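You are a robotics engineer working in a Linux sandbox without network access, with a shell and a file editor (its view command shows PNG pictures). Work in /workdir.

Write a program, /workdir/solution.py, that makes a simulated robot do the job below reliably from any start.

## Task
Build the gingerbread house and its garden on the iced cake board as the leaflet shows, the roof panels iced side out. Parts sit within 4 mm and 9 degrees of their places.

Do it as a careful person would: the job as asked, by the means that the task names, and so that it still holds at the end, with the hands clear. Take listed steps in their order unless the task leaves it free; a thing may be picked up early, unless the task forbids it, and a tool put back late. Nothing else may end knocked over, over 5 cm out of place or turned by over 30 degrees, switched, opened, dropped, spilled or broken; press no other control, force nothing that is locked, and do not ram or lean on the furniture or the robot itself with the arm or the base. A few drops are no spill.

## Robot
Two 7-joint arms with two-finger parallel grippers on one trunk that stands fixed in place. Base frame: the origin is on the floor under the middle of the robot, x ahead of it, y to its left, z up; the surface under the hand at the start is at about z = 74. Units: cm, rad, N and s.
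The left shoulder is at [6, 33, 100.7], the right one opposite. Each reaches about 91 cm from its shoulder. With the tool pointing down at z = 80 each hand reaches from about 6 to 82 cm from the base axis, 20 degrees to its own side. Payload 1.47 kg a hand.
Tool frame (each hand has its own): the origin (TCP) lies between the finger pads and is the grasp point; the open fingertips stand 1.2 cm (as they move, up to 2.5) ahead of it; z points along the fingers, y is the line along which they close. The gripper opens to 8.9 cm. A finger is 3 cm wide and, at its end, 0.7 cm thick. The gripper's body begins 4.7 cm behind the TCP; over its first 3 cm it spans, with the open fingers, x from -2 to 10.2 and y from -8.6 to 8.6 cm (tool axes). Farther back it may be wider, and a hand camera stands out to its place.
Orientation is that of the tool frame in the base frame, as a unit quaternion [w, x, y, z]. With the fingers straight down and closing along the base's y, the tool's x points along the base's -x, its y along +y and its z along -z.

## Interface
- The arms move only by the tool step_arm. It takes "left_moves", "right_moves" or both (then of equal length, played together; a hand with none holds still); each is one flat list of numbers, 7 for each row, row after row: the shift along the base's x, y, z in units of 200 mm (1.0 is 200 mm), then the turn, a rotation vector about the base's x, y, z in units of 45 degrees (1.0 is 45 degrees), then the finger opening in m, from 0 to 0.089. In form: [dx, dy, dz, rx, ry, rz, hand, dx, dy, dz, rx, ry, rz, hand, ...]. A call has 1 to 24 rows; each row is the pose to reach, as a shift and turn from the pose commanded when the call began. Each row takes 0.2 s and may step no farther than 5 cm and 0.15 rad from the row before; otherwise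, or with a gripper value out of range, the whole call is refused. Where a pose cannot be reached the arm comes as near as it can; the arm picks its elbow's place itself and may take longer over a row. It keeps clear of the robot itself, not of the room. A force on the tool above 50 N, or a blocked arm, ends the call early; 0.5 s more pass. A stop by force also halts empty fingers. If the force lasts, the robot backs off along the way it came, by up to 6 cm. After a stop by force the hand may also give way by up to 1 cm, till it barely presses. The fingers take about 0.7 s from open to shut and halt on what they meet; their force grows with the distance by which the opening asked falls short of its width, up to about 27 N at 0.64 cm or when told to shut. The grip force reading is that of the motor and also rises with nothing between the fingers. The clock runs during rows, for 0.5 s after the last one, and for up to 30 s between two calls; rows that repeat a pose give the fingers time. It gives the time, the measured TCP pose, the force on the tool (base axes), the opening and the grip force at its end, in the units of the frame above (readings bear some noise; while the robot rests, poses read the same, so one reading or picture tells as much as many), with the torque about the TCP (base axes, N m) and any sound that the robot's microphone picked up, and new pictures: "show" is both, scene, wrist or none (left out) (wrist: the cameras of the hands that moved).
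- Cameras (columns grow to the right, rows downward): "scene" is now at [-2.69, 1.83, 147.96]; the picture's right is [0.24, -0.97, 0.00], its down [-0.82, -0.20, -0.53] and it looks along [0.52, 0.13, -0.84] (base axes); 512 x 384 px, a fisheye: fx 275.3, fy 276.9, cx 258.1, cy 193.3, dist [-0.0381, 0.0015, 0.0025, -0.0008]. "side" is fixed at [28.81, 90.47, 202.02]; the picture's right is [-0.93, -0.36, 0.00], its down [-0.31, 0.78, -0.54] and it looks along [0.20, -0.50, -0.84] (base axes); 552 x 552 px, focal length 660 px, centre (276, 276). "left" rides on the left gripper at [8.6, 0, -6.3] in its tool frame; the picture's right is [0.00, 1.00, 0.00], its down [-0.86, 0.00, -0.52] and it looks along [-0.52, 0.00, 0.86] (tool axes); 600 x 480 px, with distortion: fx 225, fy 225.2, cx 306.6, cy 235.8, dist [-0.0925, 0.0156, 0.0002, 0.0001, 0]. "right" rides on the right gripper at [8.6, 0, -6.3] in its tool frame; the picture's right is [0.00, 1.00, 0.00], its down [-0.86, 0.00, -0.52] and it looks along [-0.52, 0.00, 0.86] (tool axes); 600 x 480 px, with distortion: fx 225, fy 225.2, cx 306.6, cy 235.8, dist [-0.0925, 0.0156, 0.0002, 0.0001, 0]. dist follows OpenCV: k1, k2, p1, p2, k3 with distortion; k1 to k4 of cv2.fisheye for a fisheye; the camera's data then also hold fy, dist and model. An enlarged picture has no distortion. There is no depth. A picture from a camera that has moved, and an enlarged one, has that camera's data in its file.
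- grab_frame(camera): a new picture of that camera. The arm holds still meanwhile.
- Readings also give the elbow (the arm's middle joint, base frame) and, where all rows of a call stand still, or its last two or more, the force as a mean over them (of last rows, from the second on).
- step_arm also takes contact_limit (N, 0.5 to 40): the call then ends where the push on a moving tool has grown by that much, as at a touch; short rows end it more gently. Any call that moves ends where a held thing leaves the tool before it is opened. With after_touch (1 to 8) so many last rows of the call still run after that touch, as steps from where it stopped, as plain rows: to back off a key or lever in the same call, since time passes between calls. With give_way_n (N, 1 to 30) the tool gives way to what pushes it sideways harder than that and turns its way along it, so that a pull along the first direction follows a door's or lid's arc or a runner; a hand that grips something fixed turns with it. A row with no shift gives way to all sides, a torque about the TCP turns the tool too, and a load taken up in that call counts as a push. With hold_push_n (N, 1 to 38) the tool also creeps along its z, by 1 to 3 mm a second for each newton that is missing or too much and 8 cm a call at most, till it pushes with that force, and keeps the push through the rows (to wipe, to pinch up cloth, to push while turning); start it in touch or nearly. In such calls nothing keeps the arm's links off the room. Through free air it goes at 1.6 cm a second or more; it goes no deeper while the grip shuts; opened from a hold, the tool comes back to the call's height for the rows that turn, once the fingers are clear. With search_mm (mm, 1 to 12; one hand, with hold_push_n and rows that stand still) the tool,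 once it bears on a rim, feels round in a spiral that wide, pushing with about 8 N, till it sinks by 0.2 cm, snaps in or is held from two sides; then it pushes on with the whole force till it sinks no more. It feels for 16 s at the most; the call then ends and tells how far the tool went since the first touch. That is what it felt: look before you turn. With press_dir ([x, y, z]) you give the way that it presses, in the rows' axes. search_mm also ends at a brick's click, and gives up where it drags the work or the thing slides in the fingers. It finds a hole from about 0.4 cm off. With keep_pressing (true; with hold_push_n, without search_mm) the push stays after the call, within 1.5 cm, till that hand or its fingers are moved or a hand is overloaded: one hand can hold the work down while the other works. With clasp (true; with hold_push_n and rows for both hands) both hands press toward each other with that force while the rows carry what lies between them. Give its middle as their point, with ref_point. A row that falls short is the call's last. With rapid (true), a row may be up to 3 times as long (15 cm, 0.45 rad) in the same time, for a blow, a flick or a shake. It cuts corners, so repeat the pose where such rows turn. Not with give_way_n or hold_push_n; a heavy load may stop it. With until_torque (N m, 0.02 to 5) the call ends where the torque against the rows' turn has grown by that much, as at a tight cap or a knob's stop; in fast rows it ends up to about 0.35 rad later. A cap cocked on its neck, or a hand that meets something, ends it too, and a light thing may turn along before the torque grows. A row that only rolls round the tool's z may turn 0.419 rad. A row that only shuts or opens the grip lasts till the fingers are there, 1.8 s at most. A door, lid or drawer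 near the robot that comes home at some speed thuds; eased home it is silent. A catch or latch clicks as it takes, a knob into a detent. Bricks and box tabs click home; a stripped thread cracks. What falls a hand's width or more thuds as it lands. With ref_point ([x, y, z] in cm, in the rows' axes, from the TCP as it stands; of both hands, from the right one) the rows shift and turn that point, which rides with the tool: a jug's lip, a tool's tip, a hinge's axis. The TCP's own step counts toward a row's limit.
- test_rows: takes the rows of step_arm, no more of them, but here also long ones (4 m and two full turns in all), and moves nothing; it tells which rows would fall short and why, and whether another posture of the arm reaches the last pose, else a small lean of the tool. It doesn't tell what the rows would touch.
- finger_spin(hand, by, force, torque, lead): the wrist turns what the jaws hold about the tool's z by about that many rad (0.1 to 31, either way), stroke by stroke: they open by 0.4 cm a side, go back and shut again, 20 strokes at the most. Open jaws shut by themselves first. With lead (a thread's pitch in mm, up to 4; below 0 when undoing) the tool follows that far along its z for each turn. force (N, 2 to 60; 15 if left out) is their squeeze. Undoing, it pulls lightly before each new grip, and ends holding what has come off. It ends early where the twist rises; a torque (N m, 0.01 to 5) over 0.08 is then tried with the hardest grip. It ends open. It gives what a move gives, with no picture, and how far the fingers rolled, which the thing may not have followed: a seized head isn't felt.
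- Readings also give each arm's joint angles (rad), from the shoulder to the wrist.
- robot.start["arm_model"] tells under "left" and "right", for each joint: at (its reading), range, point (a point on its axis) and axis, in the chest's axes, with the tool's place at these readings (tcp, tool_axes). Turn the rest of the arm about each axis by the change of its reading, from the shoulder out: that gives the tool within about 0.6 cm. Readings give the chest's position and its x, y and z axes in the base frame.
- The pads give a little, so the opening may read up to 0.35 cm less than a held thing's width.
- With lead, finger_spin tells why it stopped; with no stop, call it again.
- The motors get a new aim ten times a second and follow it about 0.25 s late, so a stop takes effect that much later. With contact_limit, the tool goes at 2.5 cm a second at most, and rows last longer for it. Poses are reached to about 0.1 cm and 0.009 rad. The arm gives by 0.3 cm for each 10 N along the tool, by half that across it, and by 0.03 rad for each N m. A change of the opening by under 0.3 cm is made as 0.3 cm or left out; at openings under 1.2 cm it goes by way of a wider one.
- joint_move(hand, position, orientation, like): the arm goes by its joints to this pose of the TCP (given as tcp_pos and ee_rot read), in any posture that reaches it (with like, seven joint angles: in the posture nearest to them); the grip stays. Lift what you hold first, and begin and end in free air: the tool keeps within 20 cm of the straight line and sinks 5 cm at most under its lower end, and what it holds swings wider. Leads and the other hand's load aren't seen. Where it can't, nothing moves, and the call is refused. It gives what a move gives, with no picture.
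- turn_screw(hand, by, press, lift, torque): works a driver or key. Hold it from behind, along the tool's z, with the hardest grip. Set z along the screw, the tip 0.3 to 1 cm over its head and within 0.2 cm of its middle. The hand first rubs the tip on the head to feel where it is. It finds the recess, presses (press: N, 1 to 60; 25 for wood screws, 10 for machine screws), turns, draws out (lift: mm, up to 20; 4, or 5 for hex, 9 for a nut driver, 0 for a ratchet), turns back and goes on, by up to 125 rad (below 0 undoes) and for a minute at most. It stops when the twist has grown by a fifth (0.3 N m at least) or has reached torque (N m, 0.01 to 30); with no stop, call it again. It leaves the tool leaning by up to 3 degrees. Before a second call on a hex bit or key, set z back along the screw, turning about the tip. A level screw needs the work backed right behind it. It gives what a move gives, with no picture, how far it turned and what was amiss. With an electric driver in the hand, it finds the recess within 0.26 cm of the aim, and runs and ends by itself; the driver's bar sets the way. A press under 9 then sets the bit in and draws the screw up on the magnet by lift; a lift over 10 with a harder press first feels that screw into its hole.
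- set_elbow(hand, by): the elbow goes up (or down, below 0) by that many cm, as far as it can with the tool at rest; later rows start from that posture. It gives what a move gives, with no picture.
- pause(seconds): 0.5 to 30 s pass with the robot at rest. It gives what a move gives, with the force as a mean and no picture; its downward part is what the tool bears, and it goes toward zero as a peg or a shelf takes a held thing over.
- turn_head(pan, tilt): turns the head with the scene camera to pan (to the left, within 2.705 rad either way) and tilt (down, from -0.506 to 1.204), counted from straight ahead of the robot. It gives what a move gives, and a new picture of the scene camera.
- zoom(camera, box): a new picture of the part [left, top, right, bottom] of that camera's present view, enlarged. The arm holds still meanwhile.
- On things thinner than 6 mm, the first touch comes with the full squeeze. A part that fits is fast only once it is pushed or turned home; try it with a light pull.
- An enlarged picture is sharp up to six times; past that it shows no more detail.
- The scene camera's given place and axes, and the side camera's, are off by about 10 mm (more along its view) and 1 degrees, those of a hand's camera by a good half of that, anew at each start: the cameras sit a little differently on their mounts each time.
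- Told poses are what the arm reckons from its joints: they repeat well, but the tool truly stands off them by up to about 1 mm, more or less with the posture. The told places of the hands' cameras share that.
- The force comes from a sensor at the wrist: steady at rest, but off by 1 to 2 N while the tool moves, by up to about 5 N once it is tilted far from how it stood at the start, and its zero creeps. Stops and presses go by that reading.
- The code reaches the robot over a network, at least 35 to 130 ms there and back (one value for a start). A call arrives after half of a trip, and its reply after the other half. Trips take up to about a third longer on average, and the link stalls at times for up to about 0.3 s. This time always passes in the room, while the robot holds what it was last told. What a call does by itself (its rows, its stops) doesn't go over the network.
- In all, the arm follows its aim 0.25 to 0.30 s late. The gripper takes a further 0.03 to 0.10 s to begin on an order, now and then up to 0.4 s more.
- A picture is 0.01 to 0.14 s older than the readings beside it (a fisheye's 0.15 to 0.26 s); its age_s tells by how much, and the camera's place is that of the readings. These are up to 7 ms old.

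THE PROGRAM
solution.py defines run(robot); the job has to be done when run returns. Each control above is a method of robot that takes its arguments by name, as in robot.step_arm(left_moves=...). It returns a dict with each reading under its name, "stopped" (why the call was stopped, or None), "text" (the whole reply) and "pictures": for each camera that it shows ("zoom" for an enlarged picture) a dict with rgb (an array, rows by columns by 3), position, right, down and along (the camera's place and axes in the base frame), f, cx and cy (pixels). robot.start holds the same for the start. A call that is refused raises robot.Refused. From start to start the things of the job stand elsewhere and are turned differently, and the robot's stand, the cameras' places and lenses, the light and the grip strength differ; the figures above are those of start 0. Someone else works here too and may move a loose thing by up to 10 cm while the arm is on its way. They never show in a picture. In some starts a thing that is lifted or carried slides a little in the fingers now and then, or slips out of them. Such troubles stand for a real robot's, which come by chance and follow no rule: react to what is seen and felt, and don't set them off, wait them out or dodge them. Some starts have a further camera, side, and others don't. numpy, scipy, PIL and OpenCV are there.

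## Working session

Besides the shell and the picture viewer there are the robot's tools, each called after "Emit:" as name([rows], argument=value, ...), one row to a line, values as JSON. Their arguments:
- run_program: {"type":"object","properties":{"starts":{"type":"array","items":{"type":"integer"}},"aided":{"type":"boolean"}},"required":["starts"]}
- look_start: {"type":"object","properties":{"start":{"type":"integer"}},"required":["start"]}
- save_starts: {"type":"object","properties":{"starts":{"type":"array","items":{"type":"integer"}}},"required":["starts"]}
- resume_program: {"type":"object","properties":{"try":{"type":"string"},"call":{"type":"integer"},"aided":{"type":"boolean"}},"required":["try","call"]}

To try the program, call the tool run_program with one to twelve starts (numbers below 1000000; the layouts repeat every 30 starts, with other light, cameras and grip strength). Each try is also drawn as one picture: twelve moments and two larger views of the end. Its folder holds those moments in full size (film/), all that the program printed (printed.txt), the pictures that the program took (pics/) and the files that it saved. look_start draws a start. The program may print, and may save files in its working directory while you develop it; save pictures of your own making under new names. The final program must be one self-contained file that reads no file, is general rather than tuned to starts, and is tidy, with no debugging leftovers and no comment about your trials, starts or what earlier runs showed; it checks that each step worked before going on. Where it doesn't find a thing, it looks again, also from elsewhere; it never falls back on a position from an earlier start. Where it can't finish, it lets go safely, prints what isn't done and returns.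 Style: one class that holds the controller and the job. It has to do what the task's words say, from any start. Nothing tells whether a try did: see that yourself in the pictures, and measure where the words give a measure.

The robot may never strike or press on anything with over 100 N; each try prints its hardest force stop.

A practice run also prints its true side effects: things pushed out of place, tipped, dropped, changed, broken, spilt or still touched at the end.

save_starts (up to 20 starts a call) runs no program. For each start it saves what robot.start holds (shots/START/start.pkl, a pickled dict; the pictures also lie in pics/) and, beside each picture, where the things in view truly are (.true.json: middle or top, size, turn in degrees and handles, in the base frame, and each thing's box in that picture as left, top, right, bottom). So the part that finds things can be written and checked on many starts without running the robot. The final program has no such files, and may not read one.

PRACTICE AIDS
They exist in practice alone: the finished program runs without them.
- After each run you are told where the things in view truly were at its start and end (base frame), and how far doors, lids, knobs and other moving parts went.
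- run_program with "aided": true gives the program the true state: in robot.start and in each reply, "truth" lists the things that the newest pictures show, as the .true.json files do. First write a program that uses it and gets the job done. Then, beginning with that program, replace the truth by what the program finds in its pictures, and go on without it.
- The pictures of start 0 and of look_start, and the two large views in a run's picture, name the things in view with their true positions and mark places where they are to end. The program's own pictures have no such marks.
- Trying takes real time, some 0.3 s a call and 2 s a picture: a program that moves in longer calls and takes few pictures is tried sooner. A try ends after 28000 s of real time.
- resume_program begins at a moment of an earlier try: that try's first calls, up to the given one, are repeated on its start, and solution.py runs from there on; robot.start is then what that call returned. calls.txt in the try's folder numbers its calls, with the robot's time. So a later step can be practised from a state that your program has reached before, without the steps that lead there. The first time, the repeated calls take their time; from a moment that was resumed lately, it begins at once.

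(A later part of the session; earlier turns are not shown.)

```bash
cd /workdir; cat src/c_vision.py src/d_head.py src/e_move.py
```

```text
# ---------------------------------------------------------------- pictures

def chroma(logs):
    return logs - logs.mean(-1, keepdims=True)


def project(view, points):
    return points[..., :2] / np.maximum(points[..., 2:], 0.1) * view.f + view.centre


def sample(image, pixels, how=cv2.INTER_LINEAR):
    """The image's values at pixels of any shape."""
    flat = np.clip(pixels.reshape(-1, 2), -9, 9999).astype(np.float32)
    padded = np.vstack([flat, np.zeros((1024 - len(flat) % 1024, 2), np.float32)]).reshape(-1, 1024, 2)
    values = cv2.remap(image, padded, None, how, borderMode=cv2.BORDER_REPLICATE)
    return values.reshape(-1, *image.shape[2:])[:len(flat)].reshape(pixels.shape[:-1] + image.shape[2:])


def inside(view, pixels, border=0):
    return np.all((pixels >= border) & (pixels <= np.array(view.size) - 1 - border), axis=-1)


def render(view, bodies):
    """Inverse depth and the index of the nearest body, for (shape, pose in the camera) pairs."""
    near, owner = np.zeros(view.size[::-1]), np.full(view.size[::-1], -1, np.int16)
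    for index, (shape, pose) in enumerate(bodies):
        verts = apply(pose, shape.verts)
        pixels = project(view, verts)
        x0, y0 = np.clip(pixels.min(0), 0, view.size).astype(int)
        x1, y1 = np.clip(pixels.max(0) + 2, 0, view.size).astype(int)
        if verts[:, 2].max() < 1 or x1 <= x0 or y1 <= y0:
            continue
        normals = shape.normals @ pose[:3, :3].T
        middles = apply(pose, shape.middles)
        offsets = np.sum(normals * middles, axis=1)
        corners = np.rint((pixels - (x0, y0)) * 8).astype(np.int32)
        faces = np.full((y1 - y0, x1 - x0), -1, np.int32)
        order = np.argsort(-norm(middles, axis=1))
        for i in order[offsets[order] < -1e-6]:
            cv2.fillPoly(faces, [corners[shape.faces[i]]], int(i), shift=3)
        rows, columns = np.nonzero(faces >= 0)
        face, rows, columns = faces[rows, columns], rows + y0, columns + x0
        a, b, c = (normals / np.minimum(offsets, -1e-6)[:, None]).T
        depth = (a[face] * (columns - view.centre[0]) + b[face] * (rows - view.centre[1])) / view.f + c[face]
        depth = np.minimum(depth, 1 / max(verts[:, 2].min(), 0.1))
        wins = depth > near[rows, columns]
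        near[rows[wins], columns[wins]] = depth[wins]
        owner[rows[wins], columns[wins]] = index
    return near, owner


def outline_points(view, shape, pose, spacing=4.0):
    """Points of the shape on its outline as the camera sees it, and the outward way in the picture."""
    verts = apply(pose, shape.verts)
    facing = np.sum((shape.normals @ pose[:3, :3].T) * apply(pose, shape.middles), axis=1) < 0
    edges = shape.edges[facing[shape.edges[:, 2]] & ~facing[shape.edges[:, 3]], :2]
    edges = edges[verts[edges, 2].min(1) > 1]
    run = project(view, verts[edges[:, 1]]) - project(view, verts[edges[:, 0]])
    length = norm(run, axis=1)
    count = np.minimum(np.ceil(length / spacing - 0.25), 150).astype(int)
    k = np.repeat(np.arange(len(edges)), count)
    share = ((np.arange(len(k)) - np.repeat(np.cumsum(count) - count, count) + 0.5) / count[k])[:, None]
    points = shape.verts[edges[k, 0]] * (1 - share) + shape.verts[edges[k, 1]] * share
    return points, run[k, ::-1] / length[k, None] * (-1, 1)


def find_edges(view, pixels, outward, contrast, reach):
    """How far outward the given change of colour lies from each pixel, and how much of it is there."""
    steps = np.arange(-reach - 3.0, reach + 4)
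    line = pixels[:, None] + steps[:, None] * outward[:, None]
    across = (outward[:, ::-1] * (1, -1))[:, None]
    logs = sum(sample(view.logs, line + side * across) for side in (-1.2, 0, 1.2)) / 3
    profile = np.einsum("nsc,nc->ns", logs, contrast / np.sum(contrast ** 2, axis=1, keepdims=True))
    drop = (profile[:, :-4] + profile[:, 1:-3] - profile[:, 3:-1] - profile[:, 4:]) / 2
    offsets = steps[2:-2]
    merit = np.minimum(drop, 0.6 + 0.2 * drop) * (1 - 0.5 * (offsets / (reach + 1)) ** 2)
    peak = (drop[:, 1:-1] >= drop[:, :-2]) & (drop[:, 1:-1] >= drop[:, 2:])
    best = np.argmax(merit[:, 1:-1] * peak, axis=1) + 1
    rows = np.arange(len(pixels))
    before, at, after = (drop[rows, best + d] for d in (-1, 0, 1))
    fine = np.clip(0.5 * (before - after) / np.minimum(before - 2 * at + after, -1e-6), -0.5, 0.5)
    return offsets[best] + fine, at * peak[rows, best - 1]


def solve(residual, x, slack, scale, steps=4):
    """Least squares that discounts outliers. Each unknown is expected within its slack of 0."""
    for _ in range(steps):
        errors = residual(x)
        slopes = np.column_stack([(residual(x + 1e-4 * e) - errors) / 1e-4 for e in np.eye(len(x))])
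        weighted = slopes.T / (1 + (errors / scale) ** 2) / (2 * scale) ** 2
        x = x - np.linalg.solve(weighted @ slopes + np.diag(slack ** -2.0), weighted @ errors + x / slack ** 2)
    return x


def likeness(logs, names):
    """For each pixel, how much it looks like each of the named colours."""
    shares = []
    for name in names:
        wanted = COLOURS[name]
        spread = 0.06 + 0.25 * norm(chroma(wanted))
        misfit = (np.sum(chroma(logs - wanted) ** 2, axis=-1) / spread ** 2
                  + ((logs - wanted).mean(-1) / 0.45) ** 2)
        shares.append(np.exp(-misfit))
    return np.stack(shares, -1) / (sum(shares) + 0.02)[..., None]


# The plan of the table: a picture from far above, in which x runs along the rows.
CELL = 0.25
PLAN = Record(size=(480, 760), f=1e5 / CELL, centre=np.array([0.0, 380.0]))
FROM_ABOVE = frame(z=1e5 + TABLE, roll=180)


def on_plan(points):
    return points[..., :2] * (1, -1) / CELL + PLAN.centre


def plan_points(every=1):
    rows, columns = np.mgrid[:PLAN.size[1]:every, :PLAN.size[0]:every]
    return np.stack([columns * CELL, (PLAN.centre[1] - rows) * CELL, np.full(rows.shape, TABLE)], -1)


def disc(radius):
    """An element for growing and shrinking areas by a radius in pixels."""
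    return cv2.getStructuringElement(cv2.MORPH_ELLIPSE, (2 * int(round(radius)) + 1,) * 2)


# ---------------------------------------------------------------- the job

class Trouble(Exception):
    """A step did not go as it should."""


class Builder:
    """Moves the two arms, keeps track of every thing by the hand cameras, and does the job."""

    def __init__(self, robot):
        self.robot = robot
        self.state = robot.start
        self.hands = [Record(name=name, side=side, shoulder=np.array([6.0, 33.0 * side, 100.7]), gap=8.9,
                             mount=np.zeros(6), tint=None, lens=robot.start["pictures"][name],
                             rest=hand_pose(*rest, 106, 180))
                      for name, side, rest in (("left", 1, (30, 60)), ("right", -1, (36, -46)))]
        self.left, self.right = self.hands
        self.board = Record(name="board", bodies=board_bodies(), on=None, local=None)
        racks = {name: Record(name=name, bodies=rack_bodies(name), on=None, local=None, hand=hand)
                 for name, hand in (("house rack", self.left), ("garden rack", self.right))}
        self.plates = [self.board, *racks.values()]
        self.parts = [Record(name=kind, **vars(KINDS[kind]), on=racks.get(rack), local=home,
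                             rack=racks.get(rack), home=home, place=place, done=False)
                      for kind, rack, home, place in LEAFLET]
        self.gumdrops = [part for part in self.parts if part.rack is None]
        self.table = None       # on the plan: where the table is
        self.barred = None      # on the plan: where something tall may be
        self.busy = None        # the hand that is out of its rest

    # ------------------------------------------------------------ where things are

    def tool(self, hand):
        w, x, y, z = self.state[f"{hand.name}_ee_rot"]
        pose = frame(*self.state[f"{hand.name}_tcp_pos"])
        pose[:3, :3] = Rotation.from_quat([x, y, z, w]).as_matrix()
        return pose

    def opening(self, hand):
        return self.state[f"{hand.name}_opening"]

    def held(self, thing):
        return thing.on is self.left or thing.on is self.right

    def pose(self, thing, view=None):
        """A thing's pose: it rests on the table, on another thing or in a hand."""
        if thing.on is None:
            return thing.local
        if self.held(thing):
            return (view.tool if view is not None and view.hand is thing.on else self.tool(thing.on)) @ thing.local
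        return self.pose(thing.on) @ thing.local

    def attach(self, thing, carrier, pose=None):
        """From now on the thing goes with this carrier."""
        pose = self.pose(thing) if pose is None else pose
        thing.on, thing.local = carrier, np.eye(4)
        thing.local = inv(self.pose(thing)) @ pose

    def known(self):
        return [thing for thing in self.plates + self.parts if thing.local is not None
                and (thing.on is None or self.held(thing) or thing.on.local is not None)]

    def extent(self, thing):
        """The corners of a thing, in the base frame."""
        return apply(self.pose(thing), np.vstack([shape.verts for shape, _ in thing.bodies]))

    def relief(self, *without):
        """Heights over the plan: as they are, widened a little, and widened for free travel."""
        near, _ = render(PLAN, [(shape, FROM_ABOVE @ self.pose(thing)) for thing in self.known()
                                if not self.held(thing) and not any(thing is other for other in without)
                                for shape, _ in thing.bodies])
        heights = np.float32(np.maximum(FROM_ABOVE[2, 3] - 1 / np.maximum(near, 1e-9), TABLE))
        if self.barred is not None:
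            heights[self.barred] = TABLE + 34
        return Record(exact=heights, tight=cv2.dilate(heights, disc(1)), wide=cv2.dilate(heights, disc(1.75 / CELL)))

    @staticmethod
    def headroom(heights, points):
        return np.min(points[:, 2] - sample(heights, on_plan(points), cv2.INTER_NEAREST))

    def carrier_at(self, point):
        """The plate under a point, if any."""
        for plate in self.plates:
            half = plate.bodies[0][0].verts.max(0)
            if np.all(np.abs(apply(inv(plate.local), point)[:2]) < half[:2]):
                return plate
        return None

    def floor_at(self, point):
        plate = self.carrier_at(point)
        return TABLE + (0 if plate is None else plate.bodies[0][0].verts[:, 2].max())

    # ------------------------------------------------------------ what the arms can do

    @staticmethod
    def wrist(hand, pose):
        """The arm at one or many tool poses, with its elbow up.

        Of the tool, pitch counts from straight up, bend from the forearm, and skew out of the arm's plane.
        """
        x, y, axis, tcp = np.moveaxis(pose[..., :3, :], -1, 0)
        flange = tcp - 24.7 * axis
        outward = unit((flange - hand.shoulder) * (1, 1, 0))
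        offset = unit(np.cross(np.cross(outward, (0, 0, 1)), axis))
        centre = flange - 7.6 * offset
        span = centre - hand.shoulder
        stretch, apart = norm(span, axis=-1), dot(span, outward)
        forearm = np.arctan2(apart, span[..., 2]) + np.arccos(np.clip((stretch ** 2 + 347) / (70.2 * stretch), -1, 1))
        pitch = np.degrees(np.arctan2(dot(axis, outward), axis[..., 2])) % 360
        return Record(flange=flange, centre=centre, outward=outward, stretch=stretch, apart=apart, pitch=pitch,
                      bend=pitch - np.degrees(forearm) - 12.75,
                      skew=abs(np.degrees(np.arcsin(np.cross(outward, axis)[..., 2]))),
                      twist=np.degrees(np.arctan2(-dot(offset, y), dot(offset, x))))

    def strain(self, hand, pose):
        """How awkward a tool pose is for an arm; infinite where it is out of reach."""
        wrist = self.wrist(hand, pose)
        excess = [(wrist.stretch - 59) / 2.5, (27 - wrist.apart) / 5, (abs(wrist.twist) - 115) / 20,
                  (wrist.pitch - 205) / 20, (15 + wrist.skew / 2 - wrist.bend) / 15]
        reached = ((wrist.stretch < 64) & (wrist.apart > 17) & (abs(wrist.twist) < 162) & (wrist.pitch < 235)
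                   & (wrist.bend > -25) & (wrist.skew < 10 + 1.6 * np.maximum(wrist.bend, 0)))
        return np.where(reached, np.sum(np.maximum(excess, 0) ** 2, axis=0), np.inf)

    def arm_points(self, hand, pose):
        """Points under the wrist and the forearm."""
        wrist = self.wrist(hand, pose)
        back = 9 * unit(hand.shoulder + (0, 0, 14) - wrist.centre)
        centres = [wrist.flange + 5 * pose[:3, 2], wrist.flange, (wrist.flange + wrist.centre) / 2,
                   wrist.centre, wrist.centre + back, wrist.centre + 2 * back]
        spread = grid((-4, -2, 0, 2, 4), (-4, -2, 0, 2, 4))
        shell = np.column_stack([spread, -np.sqrt(36 - np.sum(spread ** 2, axis=1))])
        return (np.array(centres)[:, None] + shell).reshape(-1, 3)

    def crowding(self, hand, pose, gap, relief, fingers=True):
        """How close the hand comes to other things; infinite where it would touch them."""
        tips, body = (apply(pose, points) for points in hand_skin(gap))
        if (self.headroom(relief.tight, body) < 0.3 or self.headroom(relief.wide, self.arm_points(hand, pose)) < 0.5
                or fingers and self.headroom(relief.tight, tips) < 0.05):
            return np.inf
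        return (2 * np.clip(1.5 - self.headroom(relief.wide, body), 0, 1.5)
                + fingers * np.clip(-self.headroom(relief.wide, tips), 0, 1))

    # ------------------------------------------------------------ moving

    def play(self, hand, start, poses, **options):
        """Sends tool poses as rows, counted from start. Tells whether something stopped them."""
        for first in range(0, len(poses), 24):
            rows = [[*(pose[:3, 3] - start[:3, 3]) / 20, *six_of(pose @ inv(start))[3:] / 45, hand.gap / 100]
                    for pose in poses[first:first + 24]]
            self.state = self.robot.step_arm(**{f"{hand.name}_moves": np.ravel(rows).tolist()}, **options)
            if self.state["stopped"]:
                return True
            start = poses[first:first + 24][-1]
        return False

    def between(self, hand, start, goal, shares):
        """Poses from start to goal, turned the way round that the last joint allows."""
        swing = unit(np.cross(start[:3, 2], goal[:3, 2])) * angle_between(start[:3, 2], goal[:3, 2])
        wanted = self.wrist(hand, goal).twist - self.wrist(hand, start).twist
        spin = heading((inv(nudge(np.r_[0, 0, 0, swing]) @ start) @ goal)[:3, 0])
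        if abs(spin) > 20:
            spin = wanted + wrap(spin - wanted)
        shift = goal[:3, 3] - start[:3, 3]
        poses = []
        for share in shares(norm(shift), np.hypot(norm(swing), spin)):
            pose = nudge(np.r_[0, 0, 0, share * swing]) @ start @ frame(yaw=share * spin)
            pose[:3, 3] = start[:3, 3] + share * shift
            poses.append(pose)
        return poses

    def glide(self, hand, *goals, stride=4.0, rest=0, **options):
        """Moves straight from goal to goal, easing in and out. Tells whether something stopped it."""
        def eased(distance, turn):
            count = int(np.ceil(1.5 * max(distance / stride, turn / 7.2))) + (distance > 0.5)
            share = np.arange(1, count + 1) / max(count, 1)
            return share * share * (3 - 2 * share)

        start = self.tool(hand)
        poses = []
        for origin, goal in zip((start, *goals), goals):
            poses += self.between(hand, origin, goal, eased)
        return self.play(hand, start, poses + [goals[-1]] * rest, **options)

    def feel(self, hand, goal, limit, step):
        """Goes slowly to a pose, in pieces that each aim anew, till it meets a force. Tells whether it did."""
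        def even(distance, turn):
            count = max(1, int(np.ceil(max(distance / step, turn / 2))))
            return np.arange(1, count + 1) / count

        line = self.between(hand, self.tool(hand), goal, even)
        for first in range(0, len(line), 16):
            start = self.tool(hand)
            poses = self.between(hand, start, line[first:first + 16][-1], even)
            if self.play(hand, start, poses + poses[-1:], contact_limit=limit):
                return True
        return False

    def servo(self, hand, goal, within=0.035):
        """Brings the tool to a pose close by, as exactly as it reads."""
        for _ in range(4):
            self.glide(hand, goal, rest=2)
            miss = six_of(inv(goal) @ self.tool(hand))
            if norm(miss[:2]) < within and norm(miss[3:]) < 8 * within:
                break

    def lift(self, hand, height, **options):
        return self.glide(hand, self.within_reach(hand, raised(self.tool(hand), height)), **options)

    def grip(self, hand, gap):
        hand.gap = gap
        self.play(hand, np.eye(4), [np.eye(4)] * 2)
        return self.opening(hand)

    def within_reach(self, hand, pose):
        """The pose, drawn in towards the shoulder as far as the arm needs."""
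        while (wrist := self.wrist(hand, pose)).stretch > 63.5:
            pose = shifted(pose, -0.5 * wrist.outward)
        return pose

    def fold(self, hand, pose):
        """Goes by the joints to a pose high over the table, with the elbow up and the wrist unwound."""
        wrist = self.wrist(hand, pose)
        like = np.radians([-hand.side * heading(wrist.outward), -10, 0, 125, 0, wrist.bend, -hand.side * wrist.twist])
        x, y, z, w = Rotation.from_matrix(pose[:3, :3]).as_quat()
        self.state = self.robot.joint_move(hand=hand.name, position=pose[:3, 3].tolist(), orientation=[w, x, y, z],
                                           like=like.tolist())

    def travel(self, hand, goal, rest=0):
        """Takes the hand, with its load, over everything to a pose in free air."""
        if self.busy is not hand:
            self.withdraw()
            self.busy = hand
        relief = self.relief()
        load = [apply(part.local, skin(shape)) for part in self.parts if part.on is hand for shape, _ in part.bodies]
        points = np.vstack(hand_skin(hand.gap))

        def clear(pose):
            sagged = [apply(raised(pose, -2.5), part) for part in load]
            return self.headroom(relief.wide, np.vstack([apply(pose, points), self.arm_points(hand, pose), *sagged])) > 1.5

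        def even(distance, turn):
            return np.linspace(0, 1, int(max(distance / 2, turn / 10)) + 2)

        def lifted(pose, height):
            return self.within_reach(hand, raised(pose, max(0, height - pose[2, 3])))

        for _ in range(2):
            if abs(self.state[f"{hand.name}_joint angles"][2]) > 0.5:
                self.state = self.robot.set_elbow(hand=hand.name, by=15)
            start = self.tool(hand)
            for height in np.arange(min(start[2, 3], goal[2, 3]), 118, 2.0):
                up, over = lifted(start, height), lifted(goal, height)
                way = self.between(hand, up, over, even)
                wrists = self.wrist(hand, np.array(way))
                if np.all(wrists.skew < 12 + 2 * np.maximum(wrists.bend, 0)) and all(map(clear, way)):
                    break
            if self.glide(hand, up, over, goal, stride=3.0 if load else 4.5, rest=rest):
                raise Trouble(f"the {hand.name} hand was stopped on its way")
            miss = six_of(inv(goal) @ self.tool(hand))
            if norm(miss[:3]) < 0.6 and norm(miss[3:]) < 3:
                return
            self.glide(hand, lifted(self.tool(hand), 106))
            self.fold(hand, hand.rest)
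        raise Trouble(f"the {hand.name} hand did not get where it should")

    def withdraw(self):
        """Takes the working hand back to its rest, out of the other one's way."""
        if self.busy is not None:
            self.travel(self.busy, self.busy.rest)
            self.busy = None
```

```bash
cd /workdir; cat src/f_see.py src/g_ready.py
```

```text
    # ------------------------------------------------------------ seeing

    def new_view(self, hand, picture):
        told = frame(*picture["position"])
        axes = np.array([picture["right"], picture["down"], picture["along"]]).T
        told[:3, :3] = Rotation.from_matrix(axes).as_matrix()
        logs = np.log(cv2.GaussianBlur(picture["rgb"].astype(np.float32), (0, 0), 0.7) + 12)
        gripper = mesh(*sum(hand_solids(self.opening(hand)), []))
        return Record(hand=hand, told=told, tool=told @ inv(CAMERA), gripper=gripper, logs=logs,
                      size=logs.shape[1::-1], f=picture["f"], centre=np.array([picture["cx"], picture["cy"]]))

    def snap(self, hand, points=None):
        """A picture from a hand's camera: all that it sees, or enlarged round the given points."""
        lens = hand.lens
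        size = np.array(lens["rgb"].shape[1::-1], float)
        low, high = np.zeros(2), size
        if points is not None:
            seen = apply(inv(self.tool(hand) @ CAMERA @ nudge(hand.mount)), points)
            rays = np.clip(seen[:, :2] / np.maximum(seen[:, 2:], 1.0), -1.5, 1.5)
            r2 = np.sum(rays ** 2, axis=1, keepdims=True)
            pixels = rays * (1 + lens["dist"][0] * r2 + lens["dist"][1] * r2 ** 2) * lens["f"] + (lens["cx"], lens["cy"])
            low, high = np.clip([pixels.min(0) - 8, pixels.max(0) + 8], 0, size)
            span = size * np.clip(np.max((high - low) / size), 0.2, 1)
            low = np.clip((low + high - span) / 2, 0, size - span)
            high = low + span
        box = [int(edge) for edge in (*low, *high)]
        return self.new_view(hand, self.robot.zoom(camera=hand.name, box=box)["pictures"]["zoom"])

    def vantages(self, hand, point, distance, slants=(10, 25, 40, 55), bearings=None):
        """The free tool poses that give a view of a point, the best first.

        The camera stands slanted from the upright towards one of the bearings, or towards the shoulder.
        """
        relief, here = self.relief(), self.tool(hand)
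        bearings = [heading(hand.shoulder - point)] if bearings is None else bearings
        choices = list(itertools.product(bearings, slants, (0, 6, 12), range(0, 360, 30)))
        poses = np.array([frame(*point, bearing, slant) @ hand_pose(0, 0, distance + more, spin, -18)
                          for bearing, slant, more, spin in choices]) @ frame(*-CAMERA[:3, 3])
        costs = (self.strain(hand, poses) + np.array(choices) @ (0, 1 / 30, 1 / 3, 0)
                 + Rotation.from_matrix(here[:3, :3].T @ poses[:, :3, :3]).magnitude() / 3)
        for index in np.argsort(costs)[:np.sum(costs < 10)]:
            sight = np.linspace(point, apply(poses[index], CAMERA[:3, 3]), 30)[5:]
            if (self.crowding(hand, raised(poses[index], -2), hand.gap, relief) == 0
                    and self.headroom(relief.exact, sight) > 0):
                yield poses[index]

    def look_from(self, hand, pose, point, radius):
        """A picture of what lies round a point, with the hand at a pose."""
        if pose is None:
            raise Trouble(f"the {hand.name} hand gets no view of a place")
        self.travel(hand, pose, rest=2)
        return self.snap(hand, point + radius * grid((-1, 1), (-1, 1), (0,)))

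    def look_at(self, hand, point, radius, distance, **angles):
        return self.look_from(hand, next(self.vantages(hand, point, distance, **angles), None), point, radius)

    @staticmethod
    def eye(view, mount=None):
        """Takes the base frame to the camera's."""
        return inv(view.told @ nudge(view.hand.mount if mount is None else mount))

    def draw(self, view):
        """The scene as it should look: a list of its bodies, inverse depths, and the body at each pixel."""
        eye = self.eye(view)
        bodies = [Record(thing=thing, shape=shape, colour=colour, pose=eye @ self.pose(thing, view))
                  for thing in self.known() for shape, colour in thing.bodies]
        bodies.append(Record(thing=None, shape=view.gripper, colour=None, pose=eye @ view.tool))
        near, owner = render(view, [(body.shape, body.pose) for body in bodies])
        owner[cv2.dilate(np.uint8(owner == len(bodies) - 1), np.ones((7, 7))) > 0] = len(bodies) - 1
        return bodies, near, owner

    def edge_marks(self, view, thing, reach):
        """Where the outlines of a thing should show, and where the picture has them."""
        bodies, near, owner = self.draw(view)
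        colours = chroma(np.array([COLOURS.get(body.colour, np.full(3, np.nan)) for body in bodies]
                                  + [COLOURS["table"]]))
        to_thing = inv(self.eye(view) @ self.pose(thing, view))
        marks = [np.zeros((0, 9))]
        for index, body in enumerate(bodies[:-1]):
            rides = body.thing.on is thing and thing is not self.board
            if not (body.thing is thing or rides) or body.colour == "icing":
                continue
            points, outward = outline_points(view, body.shape, body.pose)
            points = apply(body.pose, points)
            pixels = project(view, points)
            within, beyond, farther = (sample(owner, pixels + d * outward, cv2.INTER_NEAREST) for d in (-1.5, 2, 3.5))
            contrast = colours[index] - colours[beyond]
            depth = 1 / np.maximum(sample(near, pixels - 1.5 * outward, cv2.INTER_NEAREST), 1e-6)
            shows = (inside(view, pixels, 5) & (within == index) & (beyond == farther)
                     & (depth > points[:, 2] - 1.5) & (norm(contrast, axis=1) > 0.1))
            if shows.any():
                points, outward, pixels = points[shows], outward[shows], pixels[shows]
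                scale = view.f / np.median(points[:, 2])
                offset, strength = find_edges(view, pixels, outward, contrast[shows], int(max(2, reach * scale)))
                marks.append(np.column_stack([apply(to_thing, points), outward, pixels + offset[:, None] * outward,
                                              strength, np.full(len(points), scale)]))
        marks = np.vstack(marks)
        return Record(view=view, points=marks[:, :3], outward=marks[:, 3:5], found=marks[:, 5:7],
                      clear=marks[:, 7] > 0.3, scale=marks[:, 8])

    def fit(self, thing, views, slack, reach, mount_slack=None):
        """Moves a thing till its outlines lie on the pictures' edges; gives the share that does.

        slack is how far it may move along and about its own axes. With mount_slack the place of
        the camera on its hand is fitted as well.
        """
        hand, start = views[0].hand, thing.local
        mount = hand.mount
        slack = np.r_[0.5, slack, [] if mount_slack is None else mount_slack] + 1e-4
        x = np.zeros(len(slack))

        def misses(x, marks):
            carrier = self.pose(thing, marks.view) @ inv(thing.local)
            eye = self.eye(marks.view, None if mount_slack is None else mount + x[7:])
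            pixels = project(marks.view, apply(eye @ carrier @ start @ nudge(x[1:7]), marks.points))
            return np.sum((pixels - marks.found) * marks.outward, axis=1) + x[0]

        while True:
            sets = [self.edge_marks(view, thing, reach) for view in views]
            scales = np.concatenate([marks.scale for marks in sets])
            if len(scales) < 12:
                return 0.0
            x = solve(lambda x: np.concatenate([misses(x, marks)[marks.clear] for marks in sets]),
                      x, slack, max(0.6, 0.2 * reach * np.median(scales)))
            thing.local = start @ nudge(x[1:7])
            if mount_slack is not None:
                hand.mount = mount + x[7:]
            if reach < 0.13:
                break
            reach *= 0.6
        errors = np.concatenate([np.where(marks.clear, np.abs(misses(x, marks)), np.inf) for marks in sets])
        return np.mean(errors < np.maximum(1.0, 0.05 * scales))

    def fit_plate(self, plate, views, reach, mount_slack=None):
        """Fits a plate that lies on the table; the little play in height and tilt is the arm's own error."""
        plate.local = frame(*plate.local[:2, 3], TABLE, heading(plate.local[:3, 0]))
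        play = (0.1, 0.2, 0.2) if mount_slack is None else (0.04, 0.05, 0.05)
        return self.fit(plate, views, [2, 2, *play, 5], reach, mount_slack)

    # ------------------------------------------------------------ searching

    def overview(self, hand, x, y):
        """A wide picture from high above a point of the table."""
        outward = np.array([x, y]) - hand.shoulder[:2]
        lean = np.interp(norm(outward), (45, 65), (-5, -25))
        self.travel(hand, self.within_reach(hand, hand_pose(x, y, 103, 180 + heading(outward), lean)), rest=1)
        view = self.snap(hand)
        self.take_tint(view)
        return view

    def take_tint(self, view):
        """The table's colour in this camera: that of the bluer half of what lies in the work area."""
        pixels = project(view, apply(self.eye(view), grid(np.arange(30, 85), np.arange(-38, 60), (TABLE,))))
        logs = sample(view.logs, pixels[inside(view, pixels) & (pixels[:, 1] < view.centre[1] + 0.2 * view.f)])
        blueness = logs[:, 2] - logs[:, 0]
        view.hand.tint = np.median(logs[blueness > np.percentile(blueness, 80) - 0.06], axis=0)
        view.tint = view.hand.tint

    def spread_out(self, view, image, points):
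        """An image laid on points of the room; nan where the camera does not see them."""
        seen = apply(self.eye(view), points)
        pixels = project(view, seen)
        if not hasattr(view, "fingers"):
            _, owner = render(view, [(view.gripper, self.eye(view) @ view.tool)])
            view.fingers = cv2.dilate(np.uint8(owner == 0), disc(12))
        shows = inside(view, pixels) & (seen[..., 2] > 5) & (sample(view.fingers, pixels, cv2.INTER_NEAREST) == 0)
        return np.where(shows, sample(image, pixels), np.nan)

    def landmarks(self, plate):
        """Groups of points by which a plate is known, each with its colour."""
        half = plate.bodies[0][0].verts.max(0)
        flat = grid(*(np.arange(-h - 1.25, h + 1.5, 0.5) for h in half[:2]))
        out = np.max(np.abs(flat) - half[:2], axis=1)
        groups = [("table", np.insert(flat[out > 0.5], 2, 0, axis=1)),
                  (plate.bodies[0][1], np.insert(flat[(out < -0.5) & (out > -2)], 2, half[2], axis=1))]
        if plate is self.board:
            rails = skin(plate.bodies[1][0])
            apart = np.array([norm(rails[:, :2] - point, axis=1).min() for point in flat])
            groups += [("table", rails), ("icing", np.insert(flat[(out < -2) & (apart > 1)], 2, half[2], axis=1))]
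        for colour in ("brown", "green"):
            points = [apply(part.local, skin(shape)) for part in self.parts if part.on is plate
                      for shape, its in part.bodies if its == colour]
            if points:
                points = np.vstack(points)
                groups.append((colour, points[points[:, 2] > half[2] + 1.2]))
        pick = np.random.default_rng(0)
        return [(colour, points[pick.permutation(len(points))[:110]]) for colour, points in groups]

    def search_plate(self, plate, views):
        """Finds a plate anywhere in wide pictures. Gives the share of its outlines that fit."""
        names = ["table", "icing", "rack", "brown", "green"]
        looks = [likeness(view.logs - view.tint, names) for view in views]
        floor = plan_points(2)

        @functools.cache
        def layer(colour, height):
            stack = np.array([self.spread_out(view, look[..., names.index(colour)].copy(), floor + (0, 0, height))
                              for view, look in zip(views, looks)])
            mean = (np.nansum(stack, axis=0) + 0.03) / (np.sum(np.isfinite(stack), axis=0) + 0.1)
            return np.pad(np.float32(mean), 50)

        groups, peaks = self.landmarks(plate), []
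        rows, columns = floor.shape[:2]
        for yaw in range(0, 360, 4):
            score = np.zeros((rows // 2, columns // 2), np.float32)
            for colour, points in groups:
                total = np.zeros_like(score)
                for x, y, z in apply(frame(yaw=yaw), points):
                    row, column = 50 - round(2 * y), 50 + round(2 * x)
                    total += layer(colour, 1.5 * round(z / 1.5))[row:row + rows:2, column:column + columns:2]
                score += total / len(points)
            row, column = np.unravel_index(np.argmax(score), score.shape)
            peaks.append((score[row, column], frame(*floor[2 * row, 2 * column], yaw)))
        best = max(peaks, key=lambda peak: peak[0])[1]
        turned = max((peak for peak in peaks if peak[1][:3, 0] @ best[:3, 0] < 0), key=lambda peak: peak[0])[1]
        results = []
        for guess in (best, turned):
            plate.local = guess
            view = max(views, key=lambda view: len(self.edge_marks(view, plate, 0.1).points))
            results.append((self.fit_plate(plate, [view], 1.5), plate.local))
        support, plate.local = max(results, key=lambda result: result[0])
        return support

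    def map_table(self, views):
        """Marks on the plan where the table is, and where the leaflet or a wall may stand."""
        floor = plan_points()
        stack = np.array([self.spread_out(view, likeness(view.logs - view.tint, ["table", "icing", "rack"])[..., 0].copy(),
                                          floor) for view in views])
        bare = cv2.morphologyEx(np.uint8(np.any(stack > 0.5, axis=0)), cv2.MORPH_OPEN, disc(4))
        count, labels, stats, _ = cv2.connectedComponentsWithStats(bare)
        main = np.uint8(labels == 1 + np.argmax(stats[1:, cv2.CC_STAT_AREA]))
        table = cv2.fillConvexPoly(np.zeros_like(main), cv2.convexHull(cv2.findNonZero(main)), 1)
        self.table, self.barred = table > 0, None
        covered = cv2.dilate(np.uint8(self.relief().exact > TABLE + 0.2), disc(3 / CELL))
        unknown = cv2.morphologyEx(np.uint8((bare == 0) & (covered == 0)), cv2.MORPH_OPEN, disc(3 / CELL))
        beyond = cv2.distanceTransform(1 - table, cv2.DIST_L2, 3) * CELL > 13
        self.barred = (unknown > 0) & (floor[..., 0] > 82) & self.table | beyond & (floor[..., 0] > 25)

    def blobs(self, view, part):
        """Patches of a part's colour that no other known thing explains: area in cm2, place, mask."""
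        colour = part.bodies[0][1]
        tones = chroma(view.logs - view.hand.tint)
        wanted = unit(chroma(COLOURS[colour]))
        strength = tones @ np.float32(wanted)
        mask = (strength > 0.45 * norm(chroma(COLOURS[colour]))) & (strength > 0.975 * norm(tones, axis=-1))
        bodies, _, owner = self.draw(view)
        alike = [index for index, body in enumerate(bodies) if body.thing is not part
                 and (body.colour is None or unit(chroma(COLOURS[body.colour])) @ wanted > 0.9
                      and body.colour not in ("icing", "rack"))]
        eye = inv(self.eye(view))
        margin = 0.45 * view.f / (eye[2, 3] - TABLE)
        mask &= cv2.dilate(np.uint8(np.isin(owner, alike)), disc(min(margin, 12))) == 0
        count, labels, stats, middles = cv2.connectedComponentsWithStats(np.uint8(mask))
        found = []
        for index in np.flatnonzero(stats[1:, cv2.CC_STAT_AREA] > 10) + 1:
            ray = np.r_[(middles[index] - view.centre) / view.f, 1]
            way = eye[:3, :3] @ ray
            floor = TABLE
            for _ in range(2):
                depth = (floor + 0.8 - eye[2, 3]) / min(way[2], -1e-3)
                point = eye[:3, 3] + depth * way
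                floor = self.floor_at(point)
            free = sample(np.uint8(self.table & ~self.barred), on_plan(point[None]), cv2.INTER_NEAREST)[0]
            if free:
                area = stats[index, cv2.CC_STAT_AREA] * (depth / view.f) ** 2 / norm(ray)
                found.append(Record(area=area, point=point, mask=labels == index))
        return found


    # ------------------------------------------------------------ getting ready

    def calibrate(self, hand):
        """Finds how the camera sits on its hand, from views of the board with the hand turned about."""
        point = apply(self.board.local, (0, 0, ICING))
        poses = list(self.vantages(hand, point, 20, (5, 25, 40, 50), heading(hand.shoulder - point) + np.arange(0, 360, 60)))
        strains = [self.strain(hand, pose) for pose in poses]
        marks = [np.r_[apply(pose, CAMERA[:3, 3]) / 12, pose[:3, 0]] for pose in poses]
        chosen = [0] * bool(poses)
        while 0 < len(chosen) < 5:
            chosen.append(np.argmax([min(norm(mark - marks[other]) for other in chosen) - strain / 2
                                     for mark, strain in zip(marks, strains)]))
        chosen.sort(key=lambda index: self.wrist(hand, poses[index]).twist)
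        views = [self.look_from(hand, poses[index], point, 15) for index in chosen]
        mount, board, slack = hand.mount, self.board.local, np.repeat([0.6, 0.7], 3)
        for attempt in range(8 * bool(views)):
            hand.mount = mount + np.random.default_rng(attempt).normal(size=6) * slack * bool(attempt)
            self.board.local = board
            views = views[1:] + views[:1]
            for count in range(1, len(views) + 1):
                support = self.fit_plate(self.board, views[:count], 2.0, slack)
            if support > 0.8:
                return
        raise Trouble(f"the {hand.name} camera's views of the board do not agree")

    def track(self, plate, view):
        """Fits a plate to a new picture, and searches the picture if it is not where it was."""
        before, enough = plate.local, 0.7 if plate is self.board else 0.5
        for reach in (0.6, 2.0):
            if self.fit_plate(plate, [view], reach) > enough:
                return True
            plate.local = before
        view.tint = view.hand.tint
        if self.search_plate(plate, [view]) > enough:
            return True
        plate.local = before
        return False

    def inspect(self, plate, hand):
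        """Looks a plate up, from farther off if it is not where it was."""
        for distance, radius in ((24, 17), (34, 34)):
            if self.track(plate, self.look_at(hand, raised(plate.local, 2)[:3, 3], radius, distance)):
                return
        raise Trouble(f"the {plate.name} is not to be seen")

    def survey(self):
        """Finds the table, the board, the racks and the gumdrops."""
        for hand in self.hands:
            self.fold(hand, hand.rest)
        views = [self.overview(hand, x, y) for hand, spots in ((self.right, ((45, -20), (66, -18))),
                                                               (self.left, ((45, 28), (66, 24)))) for x, y in spots]
        for plate in self.plates:
            if self.search_plate(plate, views) < 0.35:
                raise Trouble(f"the {plate.name} is not to be found")
        self.map_table(views)
        for rack in self.plates[1:]:
            self.calibrate(rack.hand)
            self.inspect(rack, rack.hand)
        self.map_table(views)
        return views
```

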